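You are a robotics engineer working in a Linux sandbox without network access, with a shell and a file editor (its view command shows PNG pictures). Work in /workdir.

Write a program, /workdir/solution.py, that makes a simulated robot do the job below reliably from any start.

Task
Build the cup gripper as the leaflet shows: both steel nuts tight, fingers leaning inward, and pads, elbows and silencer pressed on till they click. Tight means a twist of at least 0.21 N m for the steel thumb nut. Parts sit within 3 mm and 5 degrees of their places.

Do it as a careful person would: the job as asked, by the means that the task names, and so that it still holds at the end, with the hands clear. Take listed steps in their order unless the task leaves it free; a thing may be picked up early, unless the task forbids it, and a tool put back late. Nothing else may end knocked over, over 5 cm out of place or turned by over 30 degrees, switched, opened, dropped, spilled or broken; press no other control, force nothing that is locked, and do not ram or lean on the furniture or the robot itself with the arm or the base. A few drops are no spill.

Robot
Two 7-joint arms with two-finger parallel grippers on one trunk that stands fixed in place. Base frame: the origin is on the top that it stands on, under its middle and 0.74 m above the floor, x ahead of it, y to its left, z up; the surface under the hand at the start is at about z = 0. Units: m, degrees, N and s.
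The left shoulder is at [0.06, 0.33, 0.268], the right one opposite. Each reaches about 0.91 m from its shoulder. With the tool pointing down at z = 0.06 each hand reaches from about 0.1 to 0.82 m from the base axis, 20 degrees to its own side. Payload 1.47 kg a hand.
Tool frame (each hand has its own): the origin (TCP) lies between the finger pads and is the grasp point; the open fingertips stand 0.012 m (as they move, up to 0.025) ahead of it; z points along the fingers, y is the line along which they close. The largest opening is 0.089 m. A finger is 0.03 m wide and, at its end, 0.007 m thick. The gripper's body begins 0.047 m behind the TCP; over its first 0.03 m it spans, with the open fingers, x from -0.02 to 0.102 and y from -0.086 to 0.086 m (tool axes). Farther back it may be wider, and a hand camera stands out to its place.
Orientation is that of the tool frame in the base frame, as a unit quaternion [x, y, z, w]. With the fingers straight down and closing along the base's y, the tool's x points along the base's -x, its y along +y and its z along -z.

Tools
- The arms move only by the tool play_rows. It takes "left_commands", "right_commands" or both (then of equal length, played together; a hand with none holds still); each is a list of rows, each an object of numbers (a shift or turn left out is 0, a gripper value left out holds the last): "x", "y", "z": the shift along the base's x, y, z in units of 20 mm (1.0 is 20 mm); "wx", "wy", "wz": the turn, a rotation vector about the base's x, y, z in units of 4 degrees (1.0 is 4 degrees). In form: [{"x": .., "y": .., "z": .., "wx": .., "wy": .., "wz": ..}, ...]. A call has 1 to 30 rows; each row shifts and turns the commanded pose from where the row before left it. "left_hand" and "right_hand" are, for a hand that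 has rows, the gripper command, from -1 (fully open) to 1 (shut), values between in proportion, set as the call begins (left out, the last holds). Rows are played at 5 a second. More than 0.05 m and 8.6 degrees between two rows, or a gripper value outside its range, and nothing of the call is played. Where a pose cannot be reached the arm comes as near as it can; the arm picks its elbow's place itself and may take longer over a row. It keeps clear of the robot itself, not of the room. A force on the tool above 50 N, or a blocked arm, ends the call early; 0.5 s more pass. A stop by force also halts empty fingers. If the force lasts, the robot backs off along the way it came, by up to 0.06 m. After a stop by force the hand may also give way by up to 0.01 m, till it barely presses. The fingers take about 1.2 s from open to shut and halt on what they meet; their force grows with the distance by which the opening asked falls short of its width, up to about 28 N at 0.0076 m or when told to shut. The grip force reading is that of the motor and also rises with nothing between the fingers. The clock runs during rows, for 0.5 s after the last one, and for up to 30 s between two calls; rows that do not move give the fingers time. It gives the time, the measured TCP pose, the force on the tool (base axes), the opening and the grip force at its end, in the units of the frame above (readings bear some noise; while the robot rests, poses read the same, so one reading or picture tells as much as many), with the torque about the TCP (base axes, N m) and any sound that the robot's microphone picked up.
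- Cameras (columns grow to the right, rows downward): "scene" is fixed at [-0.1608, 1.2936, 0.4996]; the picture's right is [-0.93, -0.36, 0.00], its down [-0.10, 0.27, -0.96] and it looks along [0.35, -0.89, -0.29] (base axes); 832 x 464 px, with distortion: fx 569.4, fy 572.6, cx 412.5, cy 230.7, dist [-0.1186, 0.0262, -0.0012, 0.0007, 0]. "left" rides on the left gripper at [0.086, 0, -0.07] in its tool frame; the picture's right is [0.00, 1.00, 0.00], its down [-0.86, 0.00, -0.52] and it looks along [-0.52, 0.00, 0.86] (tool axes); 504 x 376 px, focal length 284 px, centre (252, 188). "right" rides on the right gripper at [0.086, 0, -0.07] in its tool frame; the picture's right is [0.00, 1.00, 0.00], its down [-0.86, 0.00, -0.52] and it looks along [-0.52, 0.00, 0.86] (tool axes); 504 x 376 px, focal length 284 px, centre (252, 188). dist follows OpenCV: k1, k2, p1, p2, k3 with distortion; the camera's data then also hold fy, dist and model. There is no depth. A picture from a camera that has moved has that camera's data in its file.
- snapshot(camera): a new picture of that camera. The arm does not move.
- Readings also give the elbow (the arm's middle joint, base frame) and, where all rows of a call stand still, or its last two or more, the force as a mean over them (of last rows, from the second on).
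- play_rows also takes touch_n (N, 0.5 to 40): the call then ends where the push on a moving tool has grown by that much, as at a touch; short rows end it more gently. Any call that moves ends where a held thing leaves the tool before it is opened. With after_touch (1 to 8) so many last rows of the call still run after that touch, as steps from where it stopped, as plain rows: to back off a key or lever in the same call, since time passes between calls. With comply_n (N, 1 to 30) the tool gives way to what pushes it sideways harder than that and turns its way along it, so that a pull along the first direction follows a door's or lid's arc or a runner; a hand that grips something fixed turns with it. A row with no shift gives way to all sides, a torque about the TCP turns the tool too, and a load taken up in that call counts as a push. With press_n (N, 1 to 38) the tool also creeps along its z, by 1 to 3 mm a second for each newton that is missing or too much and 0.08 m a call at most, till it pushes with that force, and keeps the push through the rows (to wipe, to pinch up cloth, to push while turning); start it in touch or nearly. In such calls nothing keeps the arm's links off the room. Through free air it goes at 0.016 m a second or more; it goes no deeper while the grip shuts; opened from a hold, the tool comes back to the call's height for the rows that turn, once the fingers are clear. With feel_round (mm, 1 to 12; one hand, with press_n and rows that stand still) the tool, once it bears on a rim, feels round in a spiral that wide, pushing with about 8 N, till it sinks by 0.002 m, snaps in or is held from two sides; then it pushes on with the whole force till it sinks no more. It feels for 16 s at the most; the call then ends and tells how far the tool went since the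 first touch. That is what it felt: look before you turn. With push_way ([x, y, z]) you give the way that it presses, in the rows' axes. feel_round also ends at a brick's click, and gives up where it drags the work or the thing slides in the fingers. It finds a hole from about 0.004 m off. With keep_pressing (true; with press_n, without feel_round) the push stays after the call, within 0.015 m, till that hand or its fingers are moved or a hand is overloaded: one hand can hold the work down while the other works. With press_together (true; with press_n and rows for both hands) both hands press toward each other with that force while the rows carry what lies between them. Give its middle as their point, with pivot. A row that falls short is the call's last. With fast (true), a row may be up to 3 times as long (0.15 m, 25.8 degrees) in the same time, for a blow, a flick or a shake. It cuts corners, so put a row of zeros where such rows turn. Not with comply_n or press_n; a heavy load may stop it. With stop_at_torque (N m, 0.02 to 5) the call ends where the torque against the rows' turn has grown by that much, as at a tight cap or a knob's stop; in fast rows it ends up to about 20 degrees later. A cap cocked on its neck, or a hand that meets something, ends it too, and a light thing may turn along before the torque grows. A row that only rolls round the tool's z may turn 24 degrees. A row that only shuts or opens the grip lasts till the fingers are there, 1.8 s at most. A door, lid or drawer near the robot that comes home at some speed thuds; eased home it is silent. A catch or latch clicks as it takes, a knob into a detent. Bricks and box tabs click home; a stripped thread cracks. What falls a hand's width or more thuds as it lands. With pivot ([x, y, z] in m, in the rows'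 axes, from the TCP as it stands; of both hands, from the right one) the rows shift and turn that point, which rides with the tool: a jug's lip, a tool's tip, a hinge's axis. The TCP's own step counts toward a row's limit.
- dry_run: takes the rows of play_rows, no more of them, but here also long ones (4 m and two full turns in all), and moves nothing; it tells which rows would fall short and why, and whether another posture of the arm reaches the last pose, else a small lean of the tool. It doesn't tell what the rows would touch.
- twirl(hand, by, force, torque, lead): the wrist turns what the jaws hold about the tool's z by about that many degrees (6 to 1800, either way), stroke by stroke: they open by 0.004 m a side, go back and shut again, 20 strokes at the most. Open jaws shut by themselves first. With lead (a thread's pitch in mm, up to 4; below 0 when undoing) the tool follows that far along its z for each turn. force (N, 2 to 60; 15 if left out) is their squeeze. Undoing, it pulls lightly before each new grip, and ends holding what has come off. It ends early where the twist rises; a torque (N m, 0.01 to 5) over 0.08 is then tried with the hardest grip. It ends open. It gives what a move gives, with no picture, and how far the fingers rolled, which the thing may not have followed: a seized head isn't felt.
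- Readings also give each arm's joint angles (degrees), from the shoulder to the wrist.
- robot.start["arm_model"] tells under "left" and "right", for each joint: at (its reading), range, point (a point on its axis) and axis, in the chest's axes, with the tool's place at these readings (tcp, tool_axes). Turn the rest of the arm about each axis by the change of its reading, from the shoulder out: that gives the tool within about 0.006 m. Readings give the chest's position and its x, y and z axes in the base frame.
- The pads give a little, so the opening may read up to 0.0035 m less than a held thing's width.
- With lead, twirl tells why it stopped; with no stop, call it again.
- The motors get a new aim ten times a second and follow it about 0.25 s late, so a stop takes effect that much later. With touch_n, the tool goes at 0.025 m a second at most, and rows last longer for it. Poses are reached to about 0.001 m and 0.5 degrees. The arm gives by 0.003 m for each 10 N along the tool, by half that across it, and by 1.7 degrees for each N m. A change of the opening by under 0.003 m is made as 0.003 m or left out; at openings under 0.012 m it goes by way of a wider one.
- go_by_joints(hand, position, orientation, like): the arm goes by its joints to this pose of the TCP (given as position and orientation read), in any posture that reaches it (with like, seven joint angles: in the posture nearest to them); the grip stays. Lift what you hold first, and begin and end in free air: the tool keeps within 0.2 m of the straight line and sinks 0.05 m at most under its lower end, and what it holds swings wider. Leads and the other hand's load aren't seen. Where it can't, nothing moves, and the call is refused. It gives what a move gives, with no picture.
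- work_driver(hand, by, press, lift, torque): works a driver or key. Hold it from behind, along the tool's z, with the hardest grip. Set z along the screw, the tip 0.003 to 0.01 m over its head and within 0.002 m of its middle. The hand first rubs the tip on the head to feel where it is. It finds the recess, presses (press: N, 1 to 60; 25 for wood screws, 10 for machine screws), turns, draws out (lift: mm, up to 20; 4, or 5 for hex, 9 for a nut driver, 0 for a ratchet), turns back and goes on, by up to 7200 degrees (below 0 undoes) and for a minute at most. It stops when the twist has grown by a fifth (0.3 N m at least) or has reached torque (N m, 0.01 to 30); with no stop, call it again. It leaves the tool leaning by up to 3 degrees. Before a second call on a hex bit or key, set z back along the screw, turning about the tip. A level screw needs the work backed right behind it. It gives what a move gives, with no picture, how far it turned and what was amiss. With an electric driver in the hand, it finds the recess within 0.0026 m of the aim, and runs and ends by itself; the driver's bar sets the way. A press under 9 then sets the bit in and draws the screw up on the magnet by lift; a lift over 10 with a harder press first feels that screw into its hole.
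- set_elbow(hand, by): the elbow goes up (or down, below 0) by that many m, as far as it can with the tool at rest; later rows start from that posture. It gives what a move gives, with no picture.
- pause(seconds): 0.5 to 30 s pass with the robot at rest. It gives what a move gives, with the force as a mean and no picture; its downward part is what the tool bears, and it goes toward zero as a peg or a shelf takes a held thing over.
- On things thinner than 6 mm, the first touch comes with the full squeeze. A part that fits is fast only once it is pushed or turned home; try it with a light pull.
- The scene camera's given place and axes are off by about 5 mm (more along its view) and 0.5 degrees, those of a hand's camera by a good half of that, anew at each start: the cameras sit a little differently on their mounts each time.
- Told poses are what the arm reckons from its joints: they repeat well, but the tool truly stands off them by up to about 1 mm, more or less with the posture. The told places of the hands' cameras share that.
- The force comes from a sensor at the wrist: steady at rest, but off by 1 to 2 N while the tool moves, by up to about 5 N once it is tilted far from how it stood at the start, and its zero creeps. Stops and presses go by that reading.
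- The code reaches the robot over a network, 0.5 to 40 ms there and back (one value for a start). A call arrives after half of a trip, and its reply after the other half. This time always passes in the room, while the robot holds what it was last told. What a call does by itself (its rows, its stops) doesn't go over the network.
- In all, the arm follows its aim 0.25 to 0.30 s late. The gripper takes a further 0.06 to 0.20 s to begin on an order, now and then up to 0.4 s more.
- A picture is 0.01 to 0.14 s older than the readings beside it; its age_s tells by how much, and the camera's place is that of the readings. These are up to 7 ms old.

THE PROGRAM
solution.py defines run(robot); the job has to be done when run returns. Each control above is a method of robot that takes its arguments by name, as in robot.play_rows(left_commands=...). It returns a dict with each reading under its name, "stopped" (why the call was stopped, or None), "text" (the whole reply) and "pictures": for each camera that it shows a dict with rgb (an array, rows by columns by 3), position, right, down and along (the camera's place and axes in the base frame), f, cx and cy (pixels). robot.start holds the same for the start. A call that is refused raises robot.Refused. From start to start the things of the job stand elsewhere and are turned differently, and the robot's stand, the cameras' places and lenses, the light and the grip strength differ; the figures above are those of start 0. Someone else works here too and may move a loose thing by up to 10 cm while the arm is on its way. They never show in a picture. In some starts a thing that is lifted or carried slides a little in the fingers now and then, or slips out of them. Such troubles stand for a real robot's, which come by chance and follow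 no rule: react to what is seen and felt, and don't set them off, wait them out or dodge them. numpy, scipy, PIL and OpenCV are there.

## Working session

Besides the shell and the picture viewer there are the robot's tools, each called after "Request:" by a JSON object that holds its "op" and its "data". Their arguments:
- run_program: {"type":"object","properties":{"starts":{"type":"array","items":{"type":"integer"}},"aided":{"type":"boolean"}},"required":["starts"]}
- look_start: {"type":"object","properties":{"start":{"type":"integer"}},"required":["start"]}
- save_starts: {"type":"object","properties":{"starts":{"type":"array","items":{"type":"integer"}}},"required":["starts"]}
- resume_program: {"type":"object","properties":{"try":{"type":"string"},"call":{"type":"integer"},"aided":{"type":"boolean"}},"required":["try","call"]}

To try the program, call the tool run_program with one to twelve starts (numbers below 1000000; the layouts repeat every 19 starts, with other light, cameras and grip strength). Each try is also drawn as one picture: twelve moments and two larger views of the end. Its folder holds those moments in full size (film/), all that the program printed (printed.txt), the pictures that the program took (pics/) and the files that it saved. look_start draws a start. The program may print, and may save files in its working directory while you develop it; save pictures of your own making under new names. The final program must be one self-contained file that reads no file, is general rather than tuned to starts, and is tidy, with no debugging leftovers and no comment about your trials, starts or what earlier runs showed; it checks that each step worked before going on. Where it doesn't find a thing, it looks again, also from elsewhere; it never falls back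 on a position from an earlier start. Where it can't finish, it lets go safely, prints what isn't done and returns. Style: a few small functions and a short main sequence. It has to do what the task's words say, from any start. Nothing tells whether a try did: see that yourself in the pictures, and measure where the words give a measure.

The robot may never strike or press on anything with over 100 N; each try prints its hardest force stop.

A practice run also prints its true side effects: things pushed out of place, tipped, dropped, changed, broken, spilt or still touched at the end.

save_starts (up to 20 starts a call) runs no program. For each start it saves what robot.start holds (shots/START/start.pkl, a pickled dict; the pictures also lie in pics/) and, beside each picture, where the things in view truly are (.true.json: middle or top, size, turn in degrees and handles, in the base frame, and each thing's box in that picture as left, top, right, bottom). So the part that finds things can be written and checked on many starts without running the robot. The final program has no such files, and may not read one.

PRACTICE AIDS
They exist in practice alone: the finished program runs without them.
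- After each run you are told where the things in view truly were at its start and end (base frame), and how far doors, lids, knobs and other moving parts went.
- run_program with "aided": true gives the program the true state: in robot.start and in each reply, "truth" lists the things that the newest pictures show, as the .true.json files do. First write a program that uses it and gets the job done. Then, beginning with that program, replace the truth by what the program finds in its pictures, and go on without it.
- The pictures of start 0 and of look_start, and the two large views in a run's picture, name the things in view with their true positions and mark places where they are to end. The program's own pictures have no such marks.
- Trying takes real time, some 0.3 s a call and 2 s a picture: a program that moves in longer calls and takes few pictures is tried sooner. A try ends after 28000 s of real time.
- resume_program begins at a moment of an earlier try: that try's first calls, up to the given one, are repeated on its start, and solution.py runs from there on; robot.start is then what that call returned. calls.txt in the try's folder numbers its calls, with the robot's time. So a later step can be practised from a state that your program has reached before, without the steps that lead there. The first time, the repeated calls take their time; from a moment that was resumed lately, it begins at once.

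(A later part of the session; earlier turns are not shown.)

```bash
cd /workdir && cat src/a_geometry.py src/b_parts.py src/c_vision.py
```

```text
"""Builds the cup gripper with two arms, guided by the hand cameras and the wrist force."""
import itertools
import re
from copy import copy
from dataclasses import dataclass
from functools import cache, cached_property

import cv2
import numpy as np
from scipy.ndimage import maximum_filter1d
from scipy.spatial import ConvexHull
from scipy.spatial.transform import Rotation

MM = 0.001
X, Y, Z = np.eye(3)


class Trouble(Exception):
    """A step did not work out."""


# ---------------------------------------------------------------- geometry

def unit(v):
    return v / (np.linalg.norm(v, axis=-1, keepdims=True) + 1e-12)


def frame(position=(0, 0, 0), turn=(0, 0, 0)):
    """A 4x4 pose from a position and a rotation vector in degrees."""
    pose = np.eye(4)
    pose[:3, :3] = cv2.Rodrigues(np.radians(np.array(turn, float)))[0]
    pose[:3, 3] = position
    return pose


def spin(degrees, axis=Z):
    return frame(turn=degrees * np.asarray(axis))


def shifted(pose, shift):
    return frame(shift) @ pose


def apply(pose, points):
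    return np.asarray(points) @ pose[:3, :3].T + pose[:3, 3]


def turn_between(a, b):
    """The rotation vector (degrees, base axes) that takes pose a to pose b."""
    return Rotation.from_matrix(b[:3, :3] @ a[:3, :3].T).as_rotvec(degrees=True)


def heading(v):
    return np.degrees(np.arctan2(v[1], v[0]))


def wrap(degrees):
    return (degrees + 180) % 360 - 180


inv = np.linalg.inv
DOWN = spin(180, Y)


def spokes_round(axis, count):
    angle = 2 * np.pi * np.arange(count)[:, None] / count
    first = unit(np.cross(Y, axis))
    return np.cos(angle) * first + np.sin(angle) * np.cross(axis, first)


class Shape:
    """A union of convex solids with the edges that show in pictures; drawn in mm, kept in m."""

    def __init__(self, step=2.0):
        self.step = step
        self.hulls = []
        self.solids = []                  # half spaces, one array per solid
        self.edges = np.zeros((0, 6))     # point, tangent
        self.rings = np.zeros((0, 8))     # centre, axis, radius, slope of round faces

    def solid(self, points):
        self.hulls.append(ConvexHull(np.asarray(points, float) * MM))
        self.solids.append(np.unique(self.hulls[-1].equations.round(7), axis=0))
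        return self

    def shares(self, length):
        count = max(1, round(length / self.step))
        return (np.arange(count)[:, None] + 0.5) / count

    def line(self, *points):
        for a, b in itertools.pairwise(np.array(points, float)):
            along = a + self.shares(np.linalg.norm(b - a)) * (b - a)
            self.edges = np.r_[self.edges, np.c_[along * MM, np.tile(unit(b - a), (len(along), 1))]]
        return self

    def rectangle(self, xs, ys, z):
        return self.line(*[(xs[i], ys[j], z) for i, j in ((0, 0), (1, 0), (1, 1), (0, 1), (0, 0))])

    def prism(self, outline, ys):
        """An outline in x and z, drawn out along y."""
        near, far = ([(x, y, z) for x, z in outline] for y in ys)
        for a, b in zip(near, far):
            self.line(a, b)
        return self.line(*near, near[0]).line(*far, far[0]).solid(near + far)

    def box(self, xs, ys, zs):
        return self.prism([(xs[0], zs[0]), (xs[1], zs[0]), (xs[1], zs[1]), (xs[0], zs[1])], ys)

    def circle(self, centre, radius, axis=Z):
        spokes = spokes_round(axis, max(8, round(2 * np.pi * radius / self.step)))
        self.edges = np.r_[self.edges, np.c_[(centre + radius * spokes) * MM, np.cross(axis, spokes)]]
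        return self

    def turned(self, profile, rims=(), foot=(0, 0, 0), axis=Z):
        """A round body from (radius, height) pairs; rims lists those that are sharp edges."""
        for (r0, h0), (r1, h1) in itertools.pairwise(profile):
            if h1 > h0:
                self.solid(np.concatenate([foot + h * axis + r * spokes_round(axis, 16)
                                           for r, h in ((r0, h0), (r1, h1))]))
                for t in self.shares(np.hypot(r1 - r0, h1 - h0))[:, 0]:
                    centre, radius = foot + (h0 + t * (h1 - h0)) * axis, r0 + t * (r1 - r0)
                    self.rings = np.r_[self.rings, [[*centre * MM, *axis, radius * MM, (r1 - r0) / (h1 - h0)]]]
        for radius, height in (profile[i] for i in rims):
            self.circle(foot + height * axis, radius, axis)
        return self

    @cached_property
    def corners(self):
        return np.concatenate([hull.points for hull in self.hulls])

    @cached_property
    def middle(self):
        return (self.corners.min(0) + self.corners.max(0)) / 2

    @cached_property
    def radius(self):
        return np.linalg.norm(self.corners - self.middle, axis=1).max()

    @cached_property
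    def cloud(self):
        """Points all over the surface, about 6 mm apart."""
        found = []
        for a, b, c in np.concatenate([hull.points[hull.simplices] for hull in self.hulls]):
            count = int(np.linalg.norm([a - b, b - c, c - a], axis=1).max() / (6 * MM)) + 1
            i, j = np.array(np.tril_indices(count + 1))[..., None] / count
            found.append(a + i * (b - a) + j * (c - b))
        found = np.concatenate([self.corners, *found])
        return found[np.unique((found / (5 * MM)).round(), axis=0, return_index=True)[1]]

    def contour(self, eye):
        """Points and tangents of the edges and outlines that can be seen from eye."""
        centre, axis, radius, slope = np.split(self.rings, [3, 6, 7], axis=1)
        height = ((eye - centre) * axis).sum(1, keepdims=True)
        side = eye - centre - height * axis
        cos = (radius + slope * height) / (np.linalg.norm(side, axis=1, keepdims=True) + 1e-9)
        found = [self.edges]
        for sin in np.sqrt(np.maximum(1 - cos ** 2, 0)) * np.array([1, -1])[:, None, None]:
            spoke = cos * unit(side) + sin * np.cross(axis, unit(side))
            found.append(np.c_[centre + radius * spoke, unit(axis + slope * spoke)][abs(cos[:, 0]) < 0.97])
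        found = np.concatenate(found)
        found = found[self.entry(eye, found[:, :3], -0.25 * MM) == 1]
        return found[:, :3], found[:, 3:]

    def entry(self, starts, ends, grow=0.0):
        """The share of each line from start to end that lies before the shape; 1 where it is not met."""
        first = np.ones(len(ends))
        for planes in self.solids:
            rate = (ends - starts) @ planes[:, :3].T + 1e-12
            cut = (grow - starts @ planes[:, :3].T - planes[:, 3]) / rate
            enter, leave = np.where(rate < 0, cut, 0).max(1), np.where(rate > 0, cut, 1).min(1)
            first = np.where(enter < np.minimum(leave, first), enter, first)
        return first


# ---------------------------------------------------------------- the parts and the robot's hand

def both(half):
    return -half, half


def housing_shape():
    shape = Shape(4).box(both(28), both(113), (0, 35)).box((-66, -28), both(68), (0, 15))
    shape.rectangle(both(15.1), both(73.4), 35)
    for y in (-100, 100):
        shape.turned([(4.2, 46), (4.2, 62), (3.2, 63)], [2], (0, y, 0))
    for y, radius in ((-48, 2.8), (0, 4.2), (48, 2.8)):
        shape.turned([(radius, 15), (radius, 25), (radius - 1, 26.5)], [0, 2], (-50, y, 0))
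    return shape


def cover_shape():
    shape = Shape(4).box(both(28), both(113), (0.9, 11))
    for z, side in itertools.product((0.9, 11), (-1, 1)):
        shape.rectangle(both(11.4), (side * 25.2, side * 62.9), z).circle((0, side * 100, z), 4)
    return shape.circle((0, 0, 11), 6).circle((0, 0, 0.9), 6)


def jaw_shape():
    shape = Shape().prism([(-27.5, 0), (25.8, 0), (35.5, 11), (-27.5, 11)], both(15))
    shape.box(both(14.7), both(10.6), (11, 29))
    for x in (-9, 9):
        shape.turned([(2.8, 29), (2.8, 39.5), (1.8, 40.5)], [0, 2], (x, 0, 0))
    return shape


def finger_shape():
    outline = [(-15, 0), (15, 0), (15, 12), (18.1, 50), (18.1, 57.5), (2.3, 57.5), (2.3, 50), (-15, 12)]
    shape = Shape()
    for y in both(10.9):
        shape.line(*[(x, y, z) for x, z in outline + outline[:1]])
    for x, z in (outline[i] for i in (0, 1, 4, 5, 7)):
        shape.line((x, -10.9, z), (x, 10.9, z))
    for slab in ((0, 1, 2, 7), (2, 3, 6, 7), (3, 4, 5, 6)):
        shape.solid([(outline[i][0], y, outline[i][1]) for i in slab for y in both(10.9)])
    return shape.turned([(3.8, 57.5), (3.8, 74.7), (2.8, 75.7)], [0, 2], (10.2, 0, 0))


def piston_shape():
    return Shape().turned([(14.5, 0), (14.5, 13), (12, 13), (5.5, 27), (5.5, 46), (4.5, 47)], [0, 1, 5])


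def nut_shape():
    shape = Shape().turned([(10, 0), (10, 8), (14.7, 8), (14.7, 20.5)], [0, 2, 3])
    return shape.circle((0, 0, 20.5), 4.2).circle((0, 0, 0), 4.2)


def silencer_shape():
    return Shape().turned([(10, 0), (10, 29.5), (7, 36)], [0, 2]).circle((0, 0, 0), 4.8)


def pad_shape():
    return Shape().turned([(10.8, 0), (10.8, 24.5)], [0, 1]).circle((0, 0, 0), 4)


def elbow_shape():
    shape = Shape(1.5).turned([(8, 0), (8, 24), (6.5, 27), (4, 28)], [0]).circle((0, 0, 0), 3.1)
    return shape.turned([(5, 7.5), (5, 16)], [1], (0, 0, 19.5), X)


def leaflet_shape():
    face = [(-96.3, -210, 4.7), (52.3, -210, 262), (52.3, 210, 262), (-96.3, 210, 4.7)]
    side = [(-96.3, 0), (-96.3, 4.7), (52.3, 262), (97, 0)]
    return Shape(12).line(*face, face[0]).solid([(x, y, z) for x, z in side for y in both(210)])


def stand_shape():
    """The robot's own feet: the camera mast on its bracket, and the two arms up to their shoulders."""
    shape = Shape(50).turned([(48, 0), (48, 90)]).box((-110, 73), both(29), (85, 110)).box((-150, 18), both(18), (110, 700))
    for y in both(330):
        shape.turned([(64, 0), (64, 12), (50, 12), (50, 170), (65, 180), (65, 330)], foot=(60, y, 0))
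        shape.box((-60, 60), (y - 25, y + 25), (0, 70))
    return shape


@dataclass
class Grip:
    across: np.ndarray     # the line along which the fingers close
    point: tuple           # where they meet, in mm
    depth: float           # how far the fingertips reach past that point, in mm
    width: float           # in mm


@dataclass(eq=False)
class Kind:
    name: str
    shape: Shape
    count: int
    colour: tuple          # brightness, redness and greenness beside the bench's
    sweep: int             # the range of turns about its z that has to be searched; 0 if it is round
    downs: tuple = (-Z,)   # its directions that point down as it is laid out
    tumbles: tuple = ()    # those that may point down after a fall
    grips: tuple = ()      # the best first

    def likeness(self, colours):
        """From 0 to 1, how well the colours agree with its own."""
        tolerance = np.array([0.6, 0.15 + 0.3 * abs(self.colour[1]), 0.15])
        return np.exp(-(((colours - np.array(self.colour)) / tolerance) ** 2).sum(-1))

    def rest(self, down):
        """The pose at rest on the bench, with its middle over the origin."""
        turn = Rotation.align_vectors([-Z], [unit(np.array(down, float))])[0]
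        pose = frame(turn=turn.as_rotvec(degrees=True))
        x, y, _ = apply(pose, self.shape.middle)
        return shifted(pose, (-x, -y, -apply(pose, self.shape.corners)[:, 2].min()))

    def alike(self, pose):
        """The poses that cannot be told from this one."""
        return [pose @ spin(yaw) for yaw in range(0, 360, self.sweep or 15)]


STEEL = (-0.1, -0.08, -0.02)
STAND = Kind('stand', stand_shape(), 1, STEEL, 360)
HOUSING = Kind('housing', housing_shape(), 1, (-1.05, -0.18, -0.05), 360)
LEAFLET = Kind('leaflet', leaflet_shape(), 2, (0.2, -0.09, -0.03), 30)
COVER = Kind('cover', cover_shape(), 1, (-0.55, -0.36, 0.36), 180, grips=[Grip(X, (0, 0, 6), 3.5, 56)])
PISTON = Kind('piston', piston_shape(), 1, (-0.8, 1.35, 0.41), 0, tumbles=(X, (1, 0, 0.26)),
              grips=[Grip(Y, (0, 0, 41), 8, 12)])
JAW = Kind('jaw', jaw_shape(), 2, STEEL, 360, tumbles=(Y, -Y),
           grips=[Grip(Y, (0, 0, 22), 7, 22), Grip(X, (0, 0, 22), 7, 30)])
NUT = Kind('nut', nut_shape(), 2, STEEL, 0, tumbles=(Z, X), grips=[Grip(Y, (0, 0, 15), 5, 30)])
SILENCER = Kind('silencer', silencer_shape(), 1, (0.25, -0.06, -0.01), 0, downs=(X,), tumbles=(-Z, Z),
                grips=[Grip(Y, (0, 0, 22), 8, 20)])
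ELBOW = Kind('elbow', elbow_shape(), 2, (-0.33, -1.1, -0.03), 360, downs=((0.19, 1, 0), (0.19, -1, 0)), tumbles=(-Z,),
             grips=[Grip(Y, (0, 0, 16), 8, 16), Grip(X, (4, 0, 19.5), 11.5, 25), Grip(Z, (0, 0, 14), 8, 28)])
FINGER = Kind('finger', finger_shape(), 2, STEEL, 360, tumbles=(Y, -Y),
              grips=[Grip(Y, (6, 0, 46), 8, 22), Grip(X, (10.2, 0, 54), 4, 16)])
PAD = Kind('pad', pad_shape(), 2, (-0.5, 1.42, 0.1), 0, tumbles=(X, Z), grips=[Grip(Y, (0, 0, 16), 8, 22)])


def fingertip(opening):
    """How far the fingertips stand ahead of the TCP; the fingers swing on links."""
    return np.sqrt(0.055 ** 2 - (opening / 2 - 0.009) ** 2) - 0.030


def finger_outline(gap):
    """The lines where the open fingers stand out against the bench, in the tool frame."""
    tip, shape = fingertip(gap * MM) / MM, Shape(0.7)
    for side in (-1, 1):
        for line in (((15, 7.7, -13), (15, 7.7, -2.5)), ((15, 2.7, -1.4), (15, 6.8, -1.4)), ((9, 13.1, -12), (9, 13.1, -30)),
                     ((-12, 0, -1.8), (12, 0, -1.8)), ((-14, 0, -4), (-14, 0, -30))):
            shape.line(*[(x, side * (gap / 2 + y), tip + z) for x, y, z in line])
    return shape.solid(np.r_[np.eye(3), -np.eye(3)])


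@cache
def hand_shape(gap):
    """The hand with its fingers gap mm apart, its camera and the wrist, in the tool frame."""
    tip, shape = fingertip(gap * MM) / MM, Shape(50)
    for side in (-1, 1):
        for half, outline in ((15, [(0, 0), (7.5, 0), (7.5, -38), (0, -38)]),
                              (9, [(2, -9), (13, -9), (13, -40), (2, -40)]),
                              (13, [(3, -38), (15, -38), (46, -62 - gap / 6), (40 - gap / 2, -110), (8 - gap / 2, -80)])):
            shape.solid([(x, side * (gap / 2 + y), tip + z) for x in both(half) for y, z in outline])
    shape.prism([(-20, -44), (33, -44), (38, -90), (38, -150), (-38, -150), (-38, -90)], both(52))
    shape.box((-57, -30), both(18), (-115, -80))
    shape.prism([(70, -80), (102, -60), (114, -80), (82, -102)], both(24))
    shape.prism([(30, -150), (30, -125), (82, -85), (95, -95)], both(15))
    return shape.turned([(60, -330), (60, -240), (42, -200), (42, -150)])


# ---------------------------------------------------------------- seeing

BINS = 8


@dataclass(eq=False)
class Thing:
    kind: Kind
    pose: np.ndarray
    score: float = 0.0
    shifts: int = 0        # how often it has been set down on its way
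    drawn: tuple = None    # its heights over the bench, kept while it stays

    @property
    def middle(self):
        return apply(self.pose, self.kind.shape.middle)


def of_kind(things, kind):
    return [thing for thing in things if thing.kind is kind]


def sample(image, pixels, how=cv2.INTER_LINEAR):
    """Interpolated values of an image at an n by m by 2 array of pixels."""
    return cv2.remap(image, np.asarray(pixels, 'float32'), None, how)
< truncated lines 366-444 >
...nts), apply(thing.pose, points + 0.1 * MM * tangents)
        pixels = self.project(points)
        along = (self.project(ahead) - pixels) / (0.1 * MM) * thing.kind.shape.step * MM
        return points, pixels, along[:, ::-1] * (-1, 1)

    def edge_offsets(self, pixels, normals, reach):
        """How far along each normal the picture has an edge, and how far to trust it."""
        steps = np.arange(-reach - 1, reach + 1.1, 0.5)
        gx, gy = (sample(slope, pixels[:, None] + steps[:, None] * normals[:, None], cv2.INTER_CUBIC)
                  for slope in self.slopes)
        nx, ny = normals.T[..., None, None]
        across, along = np.linalg.norm(gx * nx + gy * ny, axis=2), np.linalg.norm(gx * ny - gy * nx, axis=2)
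        before, here, after = across[:, :-2], across[:, 1:-1], across[:, 2:]
        peak = (here > before) & (here >= after) & (here > 1.5 * along[:, 1:-1])
        best = np.arange(len(pixels)), (peak * here ** 0.3 * np.exp(-(steps[1:-1] / reach) ** 2)).argmax(1)
        before, here, after, peak = before[best], here[best], after[best], peak[best]
        offset = peak * (steps[1:-1][best[1]] + (before - after) / (4 * (before - 2 * here + after) - 1e-9))
        return offset, peak * here ** 2 / (here ** 2 + 0.007 ** 2) / (1 + (2 * offset / reach) ** 2) ** 2

    def match(self, thing, shifts, step, others=()):
        """The length of the thing's outline that the picture bears out, for each of its shifts."""
        points, _, normals = self.outline(thing, others)
        local = apply(inv(self.camera), points)
        scale = self.scale(thing.middle)
        pixels = self.pixels((local[:, None] + shifts @ self.camera[:3, :3]).astype('float32'))
        u, v = (np.clip(pixels[..., i] + 0.5, 0, self.size[i] - 1).astype('int32') for i in (0, 1))
        bins = (np.arctan2(normals[:, 1], normals[:, 0]) / np.pi * BINS).round().astype('int32') % BINS
        found = self.evidence(int(np.clip(0.5 * step * scale, 1, 8)))[bins[:, None], v, u]
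        return np.linalg.norm(normals, axis=1) / scale @ found

    @cached_property
    def ridges(self):
        """For each direction, how clearly an edge runs through each pixel, from 0 to 1."""
        gx, gy = self.slopes
        cos, sin = (gx * gx - gy * gy).sum(2), (2 * gx * gy).sum(2)
        strength = np.hypot(cos, sin) ** 0.5
        strength = np.maximum(strength - cv2.GaussianBlur(strength, (0, 0), 2.0), 0) ** 2
        clear, angle = strength / (strength + 0.005 ** 2) * self.free, np.arctan2(sin, cos) / 2
        return [(clear * np.cos(angle - k * np.pi / BINS) ** 16).astype('float32') for k in range(BINS)]

    def evidence(self, spread):
        """The ridges, spread by some pixels, less what any outline would find nearby."""
        if spread not in self.spreads:
            wide = np.array([cv2.dilate(ridge, disc(spread)) for ridge in self.ridges])
            self.spreads[spread] = (wide - cv2.blur(wide.mean(0), (41, 41)) - 0.15) * self.free
        return self.spreads[spread]


def moved(pose, twist, pivot):
    """The pose after a small shift (mm) and turn (degrees) about the pivot, both in the base axes."""
    return frame(pivot + twist[:3] * MM, twist[3:]) @ shifted(pose, -pivot)


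ON_BENCH = (10, 10, 0.7, 0.2, 0.2, 10)     # how far a pose may be off: mm along and degrees about x, y, z
ARM_PLAY = (0.3, 0.3, 0.3, 0.05, 0.05, 0.05)


def refine(slack, views, reaches=(4, 3, 2, 2, 1.5), others=()):
    """Fits outlines to edges. slack maps each thing to move, and each arm whose camera mount is to be
    corrected, to how far it may be off. Each thing's score becomes the share of its outline found."""
    things = [key for key in slack if isinstance(key, Thing)]
    slack = {**slack, **{view: ARM_PLAY for view in views}}
    slots = {key: np.arange(6 * i, 6 * i + 6) for i, key in enumerate(slack)}
    prior, total = np.concatenate(list(slack.values())) ** -2.0, np.zeros(6 * len(slack))
    told = [view.tool for view in views]
    for reach in reaches:
        matrix, vector = np.diag(prior), -prior * total
        for thing in things:
            found = seen = 1e-9
            for view in views:
                points, pixels, normals = view.outline(thing, [*things, *others])
                keep = view.shows(points)
                if not keep.any():
                    continue
                points, length, normals = points[keep], np.linalg.norm(normals[keep], axis=1), unit(normals[keep])
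                offset, trust = view.edge_offsets(pixels[keep], normals, reach)
                found, seen = found + length @ trust, seen + length.sum()
                pull = np.stack([((view.project(points + 0.01 * MM * axis) - pixels[keep]) * normals).sum(1) * 100
                                 for axis in (X, Y, Z)], axis=1)
                rate = lambda pivot: np.c_[pull, np.radians(np.cross((points - pivot) / MM, pull))]
                rates = {thing: rate(thing.middle), view: -rate(view.tool[:3, 3])}
                if view.arm in slack:
                    rates[view.arm] = rates[view] @ np.kron(np.eye(2), view.tool[:3, :3])
                slot, rates = np.concatenate([slots[key] for key in rates]), np.hstack(list(rates.values()))
                weighted = rates.T * trust * np.minimum(length, 6) / (4 * reach)
                matrix[np.ix_(slot, slot)] += weighted @ rates
                vector[slot] += weighted @ offset
            thing.score = found / seen
        change = np.linalg.solve(matrix, vector)
        total += change
        for key, slot in slots.items():
            if isinstance(key, Thing):
                key.pose = moved(key.pose, change[slot], key.middle)
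            elif isinstance(key, View):
                key.tool = moved(key.tool, change[slot], key.tool[:3, 3])
            else:
                key.mount = moved(key.mount, change[slot], np.zeros(3))
    for view, tool in zip(views, told):
        view.tool = tool


def hidden(eye, points, things):
    """Which points lie behind one of the things."""
    behind, rays = np.zeros(len(points), bool), unit(points - eye)
    for thing in things:
        if len(rays) and np.linalg.norm(np.cross(rays, thing.middle - eye), axis=1).min() < thing.kind.shape.radius:
            back = inv(thing.pose)
            behind |= thing.kind.shape.entry(apply(back, eye), apply(back, points), -0.4 * MM) < 1
    return behind


def lattice(*spans, step):
    return np.stack(np.meshgrid(*(np.arange(-span, span + step / 2, step) for span in spans)), -1).reshape(-1, 3)


def aim_at_fingers(views):
    """Shifts the camera mount of the views' arm so that its own fingers show where they are."""
    view = copy(views[0])
    view.rgb, view.free = np.median([each.rgb for each in views], axis=0), np.ones_like(view.rgb[..., 0])
    fingers = Thing(Kind('fingers', finger_outline(view.gap), 1, STEEL, 360), view.tool)
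    shifts = lattice(0.01, 0.01, 0.01, step=MM)
    fingers.pose = shifted(fingers.pose, shifts[view.match(fingers, shifts, MM).argmax()])
    refine({fingers: (5, 5, 5, 0.01, 0.01, 0.01)}, [view])
    view.arm.mount = inv(fingers.pose) @ view.camera
    views[0].spreads = {}
    return fingers.score


def search(kind, downs, spot, span, views):
    """The best fit of a thing of that kind at rest on the bench within span of the spot."""
    step = np.clip(kind.shape.radius / 24, 2.5 * MM, 10 * MM)
    turn, shifts, tries = np.degrees(1.5 * step / kind.shape.radius), lattice(span, span, 0, step=step), []
    for down in downs:
        sweep = kind.sweep or (360 if any(down[:2]) else 1)
        for yaw in np.arange(-sweep / 2, sweep / 2, turn):
            thing = Thing(kind, frame((*spot[:2], 0), yaw * Z) @ kind.rest(down))
            matches = sum(view.match(thing, shifts, step) for view in views)
            tries.append(Thing(kind, shifted(thing.pose, shifts[matches.argmax()]), matches.max()))
    finalists = []
    for thing in sorted(tries, key=lambda thing: -thing.score):
        if len(finalists) < 4 and all(np.linalg.norm(turn_between(thing.pose, other.pose)) > 2.5 * turn
                                      for other in finalists):
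            finalists.append(thing)
    for thing in finalists:
        scale = max(view.scale(thing.middle) for view in views)
        refine({thing: ON_BENCH}, views, np.geomspace(max(1.5 * step * scale, 3), 1.5, 5))
    return max(finalists, key=lambda thing: support(thing, views))


def support(thing, views):
    """The length of the thing's outline that the pictures bear out, less what chance would give."""
    return sum(view.match(thing, np.zeros((1, 3)), 0)[0] for view in views)


def credit(thing, views, shade=0):
    """How well the pictures bear the thing out in outline and colour: 0.25 or more where it is there."""
    shape = thing.kind.shape
    points = apply(thing.pose, (shape.cloud + shape.middle) / 2)
    colours = np.concatenate([view.at(view.colour, points)[view.shows(points)] for view in views])
    if len(colours) < len(points) / 2:
        return 0
    colour = np.median(colours, axis=0)
    colour[0] = min(colour[0] + shade, thing.kind.colour[0])     # glare may make it any brighter
    return thing.score * min(1, 2 * thing.kind.likeness(colour))


def best_views(views, spot, count=5):
    """Those of the views that show the spot from nearest."""
    around = spot + lattice(0.02, 0.02, 0, step=0.02)
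    showing = [view for view in views if view.shows(around).mean() > 0.6]
    return sorted(showing, key=lambda view: -view.scale(spot))[:count]


def blur(image, sigma):
    return cv2.GaussianBlur(image.astype('float32'), (0, 0), sigma)


# ---------------------------------------------------------------- the bench from above

CELL = 2 * MM
CELLS = np.moveaxis(np.mgrid[-100:426, -500:500, :1], 0, -1)[:, :, 0] * CELL
COARSE = CELLS[::2, ::2]


def cell_of(points):
    index = ((points[..., :2] - CELLS[0, 0, :2]) / CELL + 0.5).astype(int)
    return np.clip(index[..., 0], 0, CELLS.shape[0] - 1), np.clip(index[..., 1], 0, CELLS.shape[1] - 1)


def heights(things):
    """How high the things stand over each cell."""
    tops = np.zeros(CELLS.shape[:2], 'float32')
    for thing in things:
        if thing.drawn is None or not np.array_equal(thing.drawn[0], thing.pose):
            i, j = cell_of(apply(thing.pose, thing.kind.shape.corners))
            patch = np.s_[i.min():i.max() + 1, j.min():j.max() + 1]
            floor, back = CELLS[patch].reshape(-1, 3), inv(thing.pose)
            top = 1 - thing.kind.shape.entry(apply(back, floor + Z), apply(back, floor))
            thing.drawn = thing.pose, patch, top.reshape(tops[patch].shape)
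        _, patch, top = thing.drawn
        tops[patch] = np.maximum(tops[patch], top)
    return tops


def agreed(views, images, points, share):
    """For each point, the value that this share of the pictures showing it stay under; 0 if under two do."""
    stack = np.array([np.where(view.shows(points), view.at(image, points), np.inf) for view, image in zip(views, images)])
    count = np.isfinite(stack).sum(0)
    rank = ((count - 0.5) * share).astype(int)
    return np.where(count >= 2, np.take_along_axis(np.sort(stack, axis=0), rank[None], 0)[0], 0)


class Plan:
    """What a set of pictures shows on the bench: where it is not bare, and in which colours."""

    def __init__(self, views):
        self.views, self.edges = views, [blur(np.max(view.ridges, 0), 4) for view in views]
        self.busy = np.minimum(agreed(views, self.edges, COARSE + 0.012 * Z, 0.3) / 0.1, 1) ** 2
        self.colour = np.dstack([agreed(views, [view.colour[..., i] for view in views], COARSE + 0.012 * Z, 0.5)
                                 for i in range(3)])

    def unexplained(self, known, margin):
        return self.busy * (cv2.dilate(heights(known), disc(round(margin / CELL)))[::2, ::2] == 0)

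    def spots(self, kind, known):
        """Where a thing of that kind may be, the likeliest first: in a patch of its size and colour near the housing."""
        alike, size = self.unexplained(known, 0.012) * kind.likeness(self.colour), kind.shape.radius / (2 * CELL)
        if kind.shape.radius > 0.1:
            level = blur(kind.likeness(self.colour) * cv2.dilate(self.unexplained(known, 0.012), disc(8)), size / 3)
        else:
            _, labels, stats, _ = cv2.connectedComponentsWithStats((alike > 0.15).astype('uint8'))
            area = cv2.dilate(np.where(labels, stats[labels, cv2.CC_STAT_AREA], 0).astype('float32'), disc(4))
            level = blur(alike, 3) / (1 + (area / (12 * size ** 2)) ** 2)
        for housing in of_kind(known, HOUSING):
            level *= np.exp(-(np.linalg.norm(COARSE - housing.middle, axis=2) / 0.55) ** 4)
        peaks = (level == cv2.dilate(level, disc(round(size / 2) + 4))) & (level > 0.03)
        return COARSE[peaks][np.argsort(-level[peaks])] + 0.012 * Z

    def clutter(self, known):
        """How high the things stand that are not known."""
        edges = [np.where(view.covered(known), np.inf, image) for view, image in zip(self.views, self.edges)]
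        alive = (self.unexplained(known, 0.02) > 0.5) & (agreed(self.views, edges, COARSE + 0.012 * Z, 0.3) > 0.07)
        alive = cv2.morphologyEx(alive.astype('uint8'), cv2.MORPH_OPEN, disc(2)) > 0
        tops = np.zeros(alive.shape, 'float32')
        for z in (0.03, 0.05, 0.075, 0.1, 0.13, 0.17, 0.28):
            tops[alive] = z
            near = cv2.dilate(alive.astype('uint8'), disc(1)) > 0
            alive[near] = agreed(self.views, edges, COARSE[near] + z * Z, 0.2) > 0.07
        tops = cv2.morphologyEx(tops, cv2.MORPH_CLOSE, disc(5))
        return np.kron(tops, np.ones((2, 2), 'float32'))


def discover(kinds, plan, known, fallen):
    """Adds to the known things the missing ones of these kinds, which look much alike."""
    for spot in plan.spots(kinds[0], known)[:2 * sum(kind.count for kind in kinds) + 3]:
        missing = [kind for kind in kinds if len(of_kind(known, kind)) < kind.count]
        views = best_views(plan.views, spot)
        if missing and len(views) > 1 and not cv2.dilate(heights(known), disc(4))[cell_of(spot)]:
            fits = [search(kind, kind.downs + kind.tumbles * fallen, spot, 0.0225, views) for kind in missing]
            best = max(fits, key=lambda thing: support(thing, views))
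            if credit(best, views) > 0.28:
                known.append(best)


def discover_leaflets(views):
    """The leaflets that stand along the back of the bench, facing the robot."""
    fits, found = [], []
    for spot in np.array([0.6, 0, 0.1]) + np.outer((-0.45, 0, 0.45), Y):
        near = [view for view in views if view.scale(spot) > 450]
        fits += [search(LEAFLET, LEAFLET.downs, spot, 0.24, near)] if near else []
    for fit in sorted(fits, key=lambda fit: -fit.score):
        if credit(fit, views) > 0.6 and all(np.linalg.norm(fit.middle - other.middle) > 0.35 for other in found):
            found.append(fit)
    return found
```

```bash
cd /workdir && cat src/d_motion.py src/e_bench.py
```

```text
# ---------------------------------------------------------------- moving

ROW_KEYS = ('x', 'y', 'z', 'wx', 'wy', 'wz')
FULL_GAP = 89
COLUMNS = np.array([(0.06, 0.33), (0.06, -0.33), (0, 0)])              # the arms' bases and the mast
HAND_MARKS = np.array([(0, 0, -0.06), (0.05, 0, -0.08), (0, 0, -0.2), (0, 0, -0.3)])


def rows_along(poses, step, turn):
    """Rows of at most step m and turn degrees that lead through the poses."""
    rows = []
    for a, b in itertools.pairwise(poses):
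        shift, rotation = b[:3, 3] - a[:3, 3], turn_between(a, b)
        count = int(max(np.linalg.norm(shift) / step, np.linalg.norm(rotation) / turn)) + 1
        rows += [dict(zip(ROW_KEYS, (np.r_[shift / 0.02, rotation / 4] / count).tolist()))] * count
    return rows


class Arm:
    """One arm. Its ways are laid out in polar coordinates round its base: radius, azimuth, height,
    the wrist's twist (0 with the camera toward the base) and the tool's lean about the radius and across it."""

    def __init__(self, robot, side):
        self.robot, self.side, self.reply = robot, side, robot.start
        self.inward = -1 if side == 'left' else 1
        self.base = np.array([0.06, -0.33 * self.inward, 0])
        self.home = self.unpolar((0.36, -50 * self.inward, 0.34, 0, 0, 0))
        picture = robot.start['pictures'][side]
        axes = Rotation.from_matrix(np.c_[picture['right'], picture['down'], picture['along']])
        self.mount = inv(self.pose) @ frame(picture['position'], axes.as_rotvec(degrees=True))
        self.load = self.held = self.origin = None     # the thing in the fingers, its pose among them, where it lay
        self.clicked = False

    @property
    def pose(self):
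        turn = Rotation.from_quat(self.reply[self.side + '_orientation'])
        return frame(self.reply[self.side + '_position'], turn.as_rotvec(degrees=True))

    @property
    def opening(self):
        return self.reply[self.side + '_opening']

    def polar(self, pose):
        offset, pointing = pose[:3, 3] - self.base, pose[:3, 2]
        lean = unit(np.cross(-Z, pointing)) * np.degrees(np.arccos(np.clip(-pointing[2], -1, 1)))
        twist = wrap(heading(-(frame(turn=-lean) @ pose)[:3, 0]) - heading(offset) + 180)
        return np.array([np.hypot(*offset[:2]), heading(offset), offset[2], twist, *apply(spin(-heading(offset)), lean)[:2]])

    def unpolar(self, polar):
        radius, azimuth, z, twist, *lean = polar
        return frame(self.base, azimuth * Z) @ frame((radius, 0, z), (*lean, 0)) @ spin(twist - 180) @ DOWN

    def sweep(self, stations):
        """Poses some 2 cm apart along a way through the stations."""
        poses = stations[:1]
        for a, b in itertools.pairwise(map(self.polar, stations)):
            count = int(abs((b - a) / (0.02, 3, 0.04, 8, 8, 8)).max()) + 1
            poses += [self.unpolar(a + (b - a) * k / count) for k in range(1, count + 1)]
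        return poses

    def strain(self, pose):
        """How near the pose is to the ends of the arm's range, or to the robot itself; infinite beyond them."""
        wrist = apply(pose, -0.28 * Z)
        shares = np.array([(self.polar(shifted(pose, wrist - pose[:3, 3]))[0] - 0.44) / 0.262, self.polar(pose)[3] / 172])
        nearest = np.linalg.norm(apply(pose, HAND_MARKS)[:, None, :2] - COLUMNS, axis=2).min()
        return 2 * (shares ** 6).sum() + max(0, 0.18 - nearest) * 90 if abs(shares).max() < 1 else np.inf

    def reaches(self, poses):
        """Whether the arm can follow the poses."""
        marks = [poses[round(i)] for i in np.linspace(0, len(poses) - 1, min(len(poses), 30))]
        try:
            reply = self.robot.dry_run(**{self.side + '_commands': rows_along([self.pose, *marks], 1, 180)})
        except self.robot.Refused:
            return False
        return 'fall short' not in reply['text']

    def play(self, poses, step=0.04, still=1, **options):
        """Moves through the poses; returns why it stopped early, or None."""
        rows = rows_along([self.pose, *poses], step, 8) + [{}] * still
        for first in range(0, len(rows), 30):
            self.reply = self.robot.play_rows(**{self.side + '_commands': rows[first:first + 30]}, **options)
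            self.clicked |= bool(re.search('heard:.*(snap|click)', self.reply['text']))
            if 'out of reach' in self.reply['text']:
                return f'the {self.side} arm fell short of its aim'
            if self.reply['stopped']:
                return self.reply['stopped']

    def go(self, *poses):
        """Moves through the poses in free air."""
        if stopped := self.play(poses):
            raise Trouble(stopped)

    def go_home_by_joints(self):
        """For when no straight way leads out of the posture."""
        self.play([shifted(self.pose, max(0.3 - self.pose[2, 3], 0) * Z)])
        turn = Rotation.from_matrix(self.home[:3, :3]).as_quat()
        self.reply = self.robot.go_by_joints(hand=self.side, position=self.home[:3, 3].tolist(), orientation=turn.tolist())

    def sink(self, point, goal, heights, touch=4):
        """Lowers a point of the tool frame to these heights over the goal, each time taking out what it has
        strayed; True if it ends on a touch. It does not turn, as the wrist has play."""
        for height in heights:
            shift = goal + height * Z - apply(self.pose, point)
            if stopped := self.play([shifted(self.pose, shift)], step=0.004, touch_n=touch):
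                if 'force' not in stopped:
                    raise Trouble(stopped)
                return True
        return False

    def set_gap(self, gap):
        """Brings the fingers gap mm apart; 0 grips."""
        self.play([], still=1 if gap == 0 else 2, **{self.side + '_hand': float(np.clip(1 - 2 * gap / 88.8, -1, 1))})
        for _ in range(4):
            before = self.opening
            self.play([])
            if abs(self.opening - before) < 0.4 * MM:
                break

    def look(self):
        return View(self, self.robot.snapshot(camera=self.side)['pictures'][self.side])


class Ground:
    """The heights that a hand has to stay above, widened by three margins."""

    def __init__(self, things, clutter, fringe):
        sure = np.maximum(heights(things), clutter)
        self.tops = np.maximum(sure, fringe)
        self.layers = [cv2.dilate(tops, disc(cells)) for tops, cells in ((self.tops, 7), (self.tops, 4), (sure, 2))]

    def dip(self, tool, cloud, layer=0):
        """How deep points of the tool frame lie in the ground; those far from the fingertips count lower."""
        points = apply(tool, cloud)
        return (self.layers[layer][cell_of(points)] - points[:, 2] + 0.05 * np.maximum(-cloud[:, 2], 0)).max()

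    def crowding(self, tool, gap):
        """0 where the hand has ample room, more where it has little, infinite where it would touch."""
        cloud = hand_shape(gap).cloud
        return next((cost for layer, cost in enumerate((0, 1, 3)) if self.dip(tool, cloud, layer) < -0.3 * MM), np.inf)

    def route(self, arm, start, goal, cloud):
        """Poses from start to goal that pass in front of the robot and 2.5 cm over all that is on the way."""
        porches = [shifted(pose, max(0, 0.26 - pose[0, 3]) * X) for pose in (start, goal)]
        near = np.linalg.norm(start[:3, 3] - goal[:3, 3]) < 0.06 and np.linalg.norm(turn_between(start, goal)) < 30
        poses = arm.sweep([start, goal] if near else [start, *porches, goal])
        levels = maximum_filter1d([pose[2, 3] + self.dip(pose, cloud) + 0.025 for pose in poses], 5)
        levels = np.maximum(levels, [pose[2, 3] for pose in poses])
        levels = np.minimum(np.maximum.accumulate(levels), np.maximum.accumulate(levels[::-1])[::-1])
        return [shifted(pose, (level - pose[2, 3]) * Z) for pose, level in zip(poses, levels)] + [goal]


# ---------------------------------------------------------------- keeping track of the bench

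LOOKOUTS = [(0.40, -50, 0), (0.40, -18, 0), (0.40, 14, 0), (0.42, 44, 0), (0.42, 72, 0),
            (0.36, 70, 140), (0.34, 38, 140), (0.34, 5, 140), (0.34, -30, 140)]     # radius, azimuth, twist
LOOKALIKES = [PISTON], [PAD], [ELBOW], [JAW, NUT, SILENCER, FINGER]
MOUNT_PLAY = (0.3, 0.3, 0.3, 0.4, 0.4, 0.4)
IN_SEAT = (1, 1, 0.7, 0.2, 0.2, 1)
NEAR_SEAT = (2, 2, 2, 0.3, 0.3, 5)


def levelled(pose, z=0.0):
    return frame((*pose[:2, 3], z), heading(pose[:3, 0]) * Z)


def cloud_of(gap, part=None, held=None):
    """Points on the hand and on what it holds, in the tool frame."""
    hand = hand_shape(gap).cloud
    return hand if part is None else np.r_[hand, apply(held, part.kind.shape.cloud)]


def fringe(things):
    """Heights to allow for to both sides of the job's parts, where others' things may stand unseen."""
    sides = [thing.middle[1] for thing in things if thing.kind is not LEAFLET]
    return np.float32(0.1) * ((CELLS[..., 1] < min(sides) - 0.065) | (CELLS[..., 1] > max(sides) + 0.065))


class Bench:
    """The two arms, and what is known of the things before them."""

    def __init__(self, robot):
        self.arms = [Arm(robot, 'left'), Arm(robot, 'right')]
        self.stand, self.things = Thing(STAND, np.eye(4)), []
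        self.built = []        # the housing and the parts that sit on it, in order
        self.clutter = self.fringe = np.zeros(CELLS.shape[:2], 'float32')
        self.shunned = []      # where a hand has been in trouble
        self.surveys, self.stale = 0, True

    def loose(self, kind):
        return [part for part in of_kind(self.things, kind) if part not in self.built]

    def ground(self, without=None, stand=False):
        things = [thing for thing in self.things + [self.stand] * stand if thing is not without]
        return Ground(things, self.clutter, self.fringe)

    def travel(self, arm, goal):
        cloud = cloud_of(round(arm.opening / MM), arm.load, arm.held)
        arm.go(*self.ground(arm.load).route(arm, arm.pose, goal, cloud))

    def park(self, arm):
        if np.linalg.norm(arm.pose - arm.home) > 0.05:
            try:
                self.travel(arm, arm.home)
            except Trouble:
                arm.go_home_by_joints()

    def look_round(self, arm):
        """Pictures from above all round the arm; each survey takes them from other places."""
        offset, views = (0, -14, -7)[self.surveys % 3], []
        arm.set_gap(FULL_GAP)
        for radius, azimuth, twist in LOOKOUTS:
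            lookout = arm.unpolar((radius + offset / 400, (azimuth + offset) * arm.inward, 0.31, twist * arm.inward, 0, 0))
            arm.go(*arm.sweep([arm.pose, lookout @ spin(15, Y)]))
            views.append(arm.look())
        arm.go(*arm.sweep([arm.pose, arm.home]))
        return views

    def survey(self):
        """Looks over the whole bench, and finds the things that are not where they were known."""
        for arm in self.arms:
            self.park(arm)
        rounds = [self.look_round(arm) for arm in self.arms]
        if not self.surveys:
            for views in rounds:
                aim_at_fingers(views)
        plan, known = Plan(rounds[0] + rounds[1]), [self.stand]
        self.surveys += 1
        if self.built:
            self.track_housing(best_views(plan.views, self.built[0].middle), 0.12)
        for thing in self.things:
            if thing in self.built or thing.kind is LEAFLET or self.confirm(thing, best_views(plan.views, thing.middle)):
                known.append(thing)
        for kinds in [HOUSING], [COVER]:
            discover(kinds, plan, known, False)
        if self.surveys == 1:
            refine({**dict.fromkeys(known[1:], ON_BENCH), **dict.fromkeys(self.arms, MOUNT_PLAY)}, plan.views)
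            known += discover_leaflets(plan.views)
        for kinds in LOOKALIKES:
            discover(kinds, plan, known, self.surveys > 1)
        self.things, self.built = known[1:], self.built or of_kind(known, HOUSING)
        self.clutter, self.stale = plan.clutter(known), False
        if self.surveys == 1 and self.built:
            self.fringe = fringe(self.things)

    def confirm(self, part, views):
        """Corrects a loose part's pose by the views; False if they do not show it there."""
        if not views:
            return False
        refine({part: ON_BENCH}, views, others=self.things)
        rival = search(part.kind, [-part.pose[2, :3]], part.middle, 0.015, views)
        if support(rival, views) > 1.15 * support(part, views):
            part.pose, part.score = rival.pose, rival.score
        return credit(part, views, shade=1) > 0.17

    def put_housing(self, pose, was):
        """Gives the housing a new pose; what sits on it goes along."""
        for part in self.built[1:]:
            part.pose = pose @ inv(was) @ part.pose
        self.built[0].pose = pose

    def track_housing(self, views, span=0.012):
        """Corrects the housing's pose by the views, and searches within span if it has been shifted."""
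        housing = self.built[0]
        known = levelled(housing.pose)
        for wide in False, True:
            start = self.seek_housing(known, views, span) if wide else known
            self.put_housing(start, housing.pose)
            refine({housing: ON_BENCH}, views, (5, 4, 3, 2, 2, 1.5), self.things)
            self.put_housing(housing.pose, start)
            if housing.score > (0.25 if wide else 0.4):
                return
        self.put_housing(known, housing.pose)
        raise Trouble('the housing is not where it was')

    def seek_housing(self, known, views, span):
        """The pose within span at which the housing and what sits on it fit the views best."""
        step, tries = max(span / 24, 1.5 * MM), []
        shifts = lattice(span, span, 0, step=step)
        for yaw in np.arange(-span, span, step) * 500:
            self.put_housing(known @ spin(yaw), self.built[0].pose)
            matches = sum(view.match(part, shifts, step, self.things) for part in self.built for view in views)
            tries.append((matches.max(), shifted(known @ spin(yaw), shifts[matches.argmax()])))
        return max(tries, key=lambda fit: fit[0])[1]

    def track_load(self, arm, view):
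        """Corrects the pose of the part in the fingers, which may have slid down."""
        part, slides = arm.load, np.outer(np.arange(-12, 4, 0.5) * MM, Z)
        part.pose = arm.pose @ arm.held
        part.pose = shifted(part.pose, slides[view.match(part, slides, MM, self.things).argmax()])
        refine({part: (0.1, 0.1, 1, 0.1, 0.1, 0.1)}, [view], (3, 2, 1.5), self.things)
        arm.held = inv(arm.pose) @ part.pose
```

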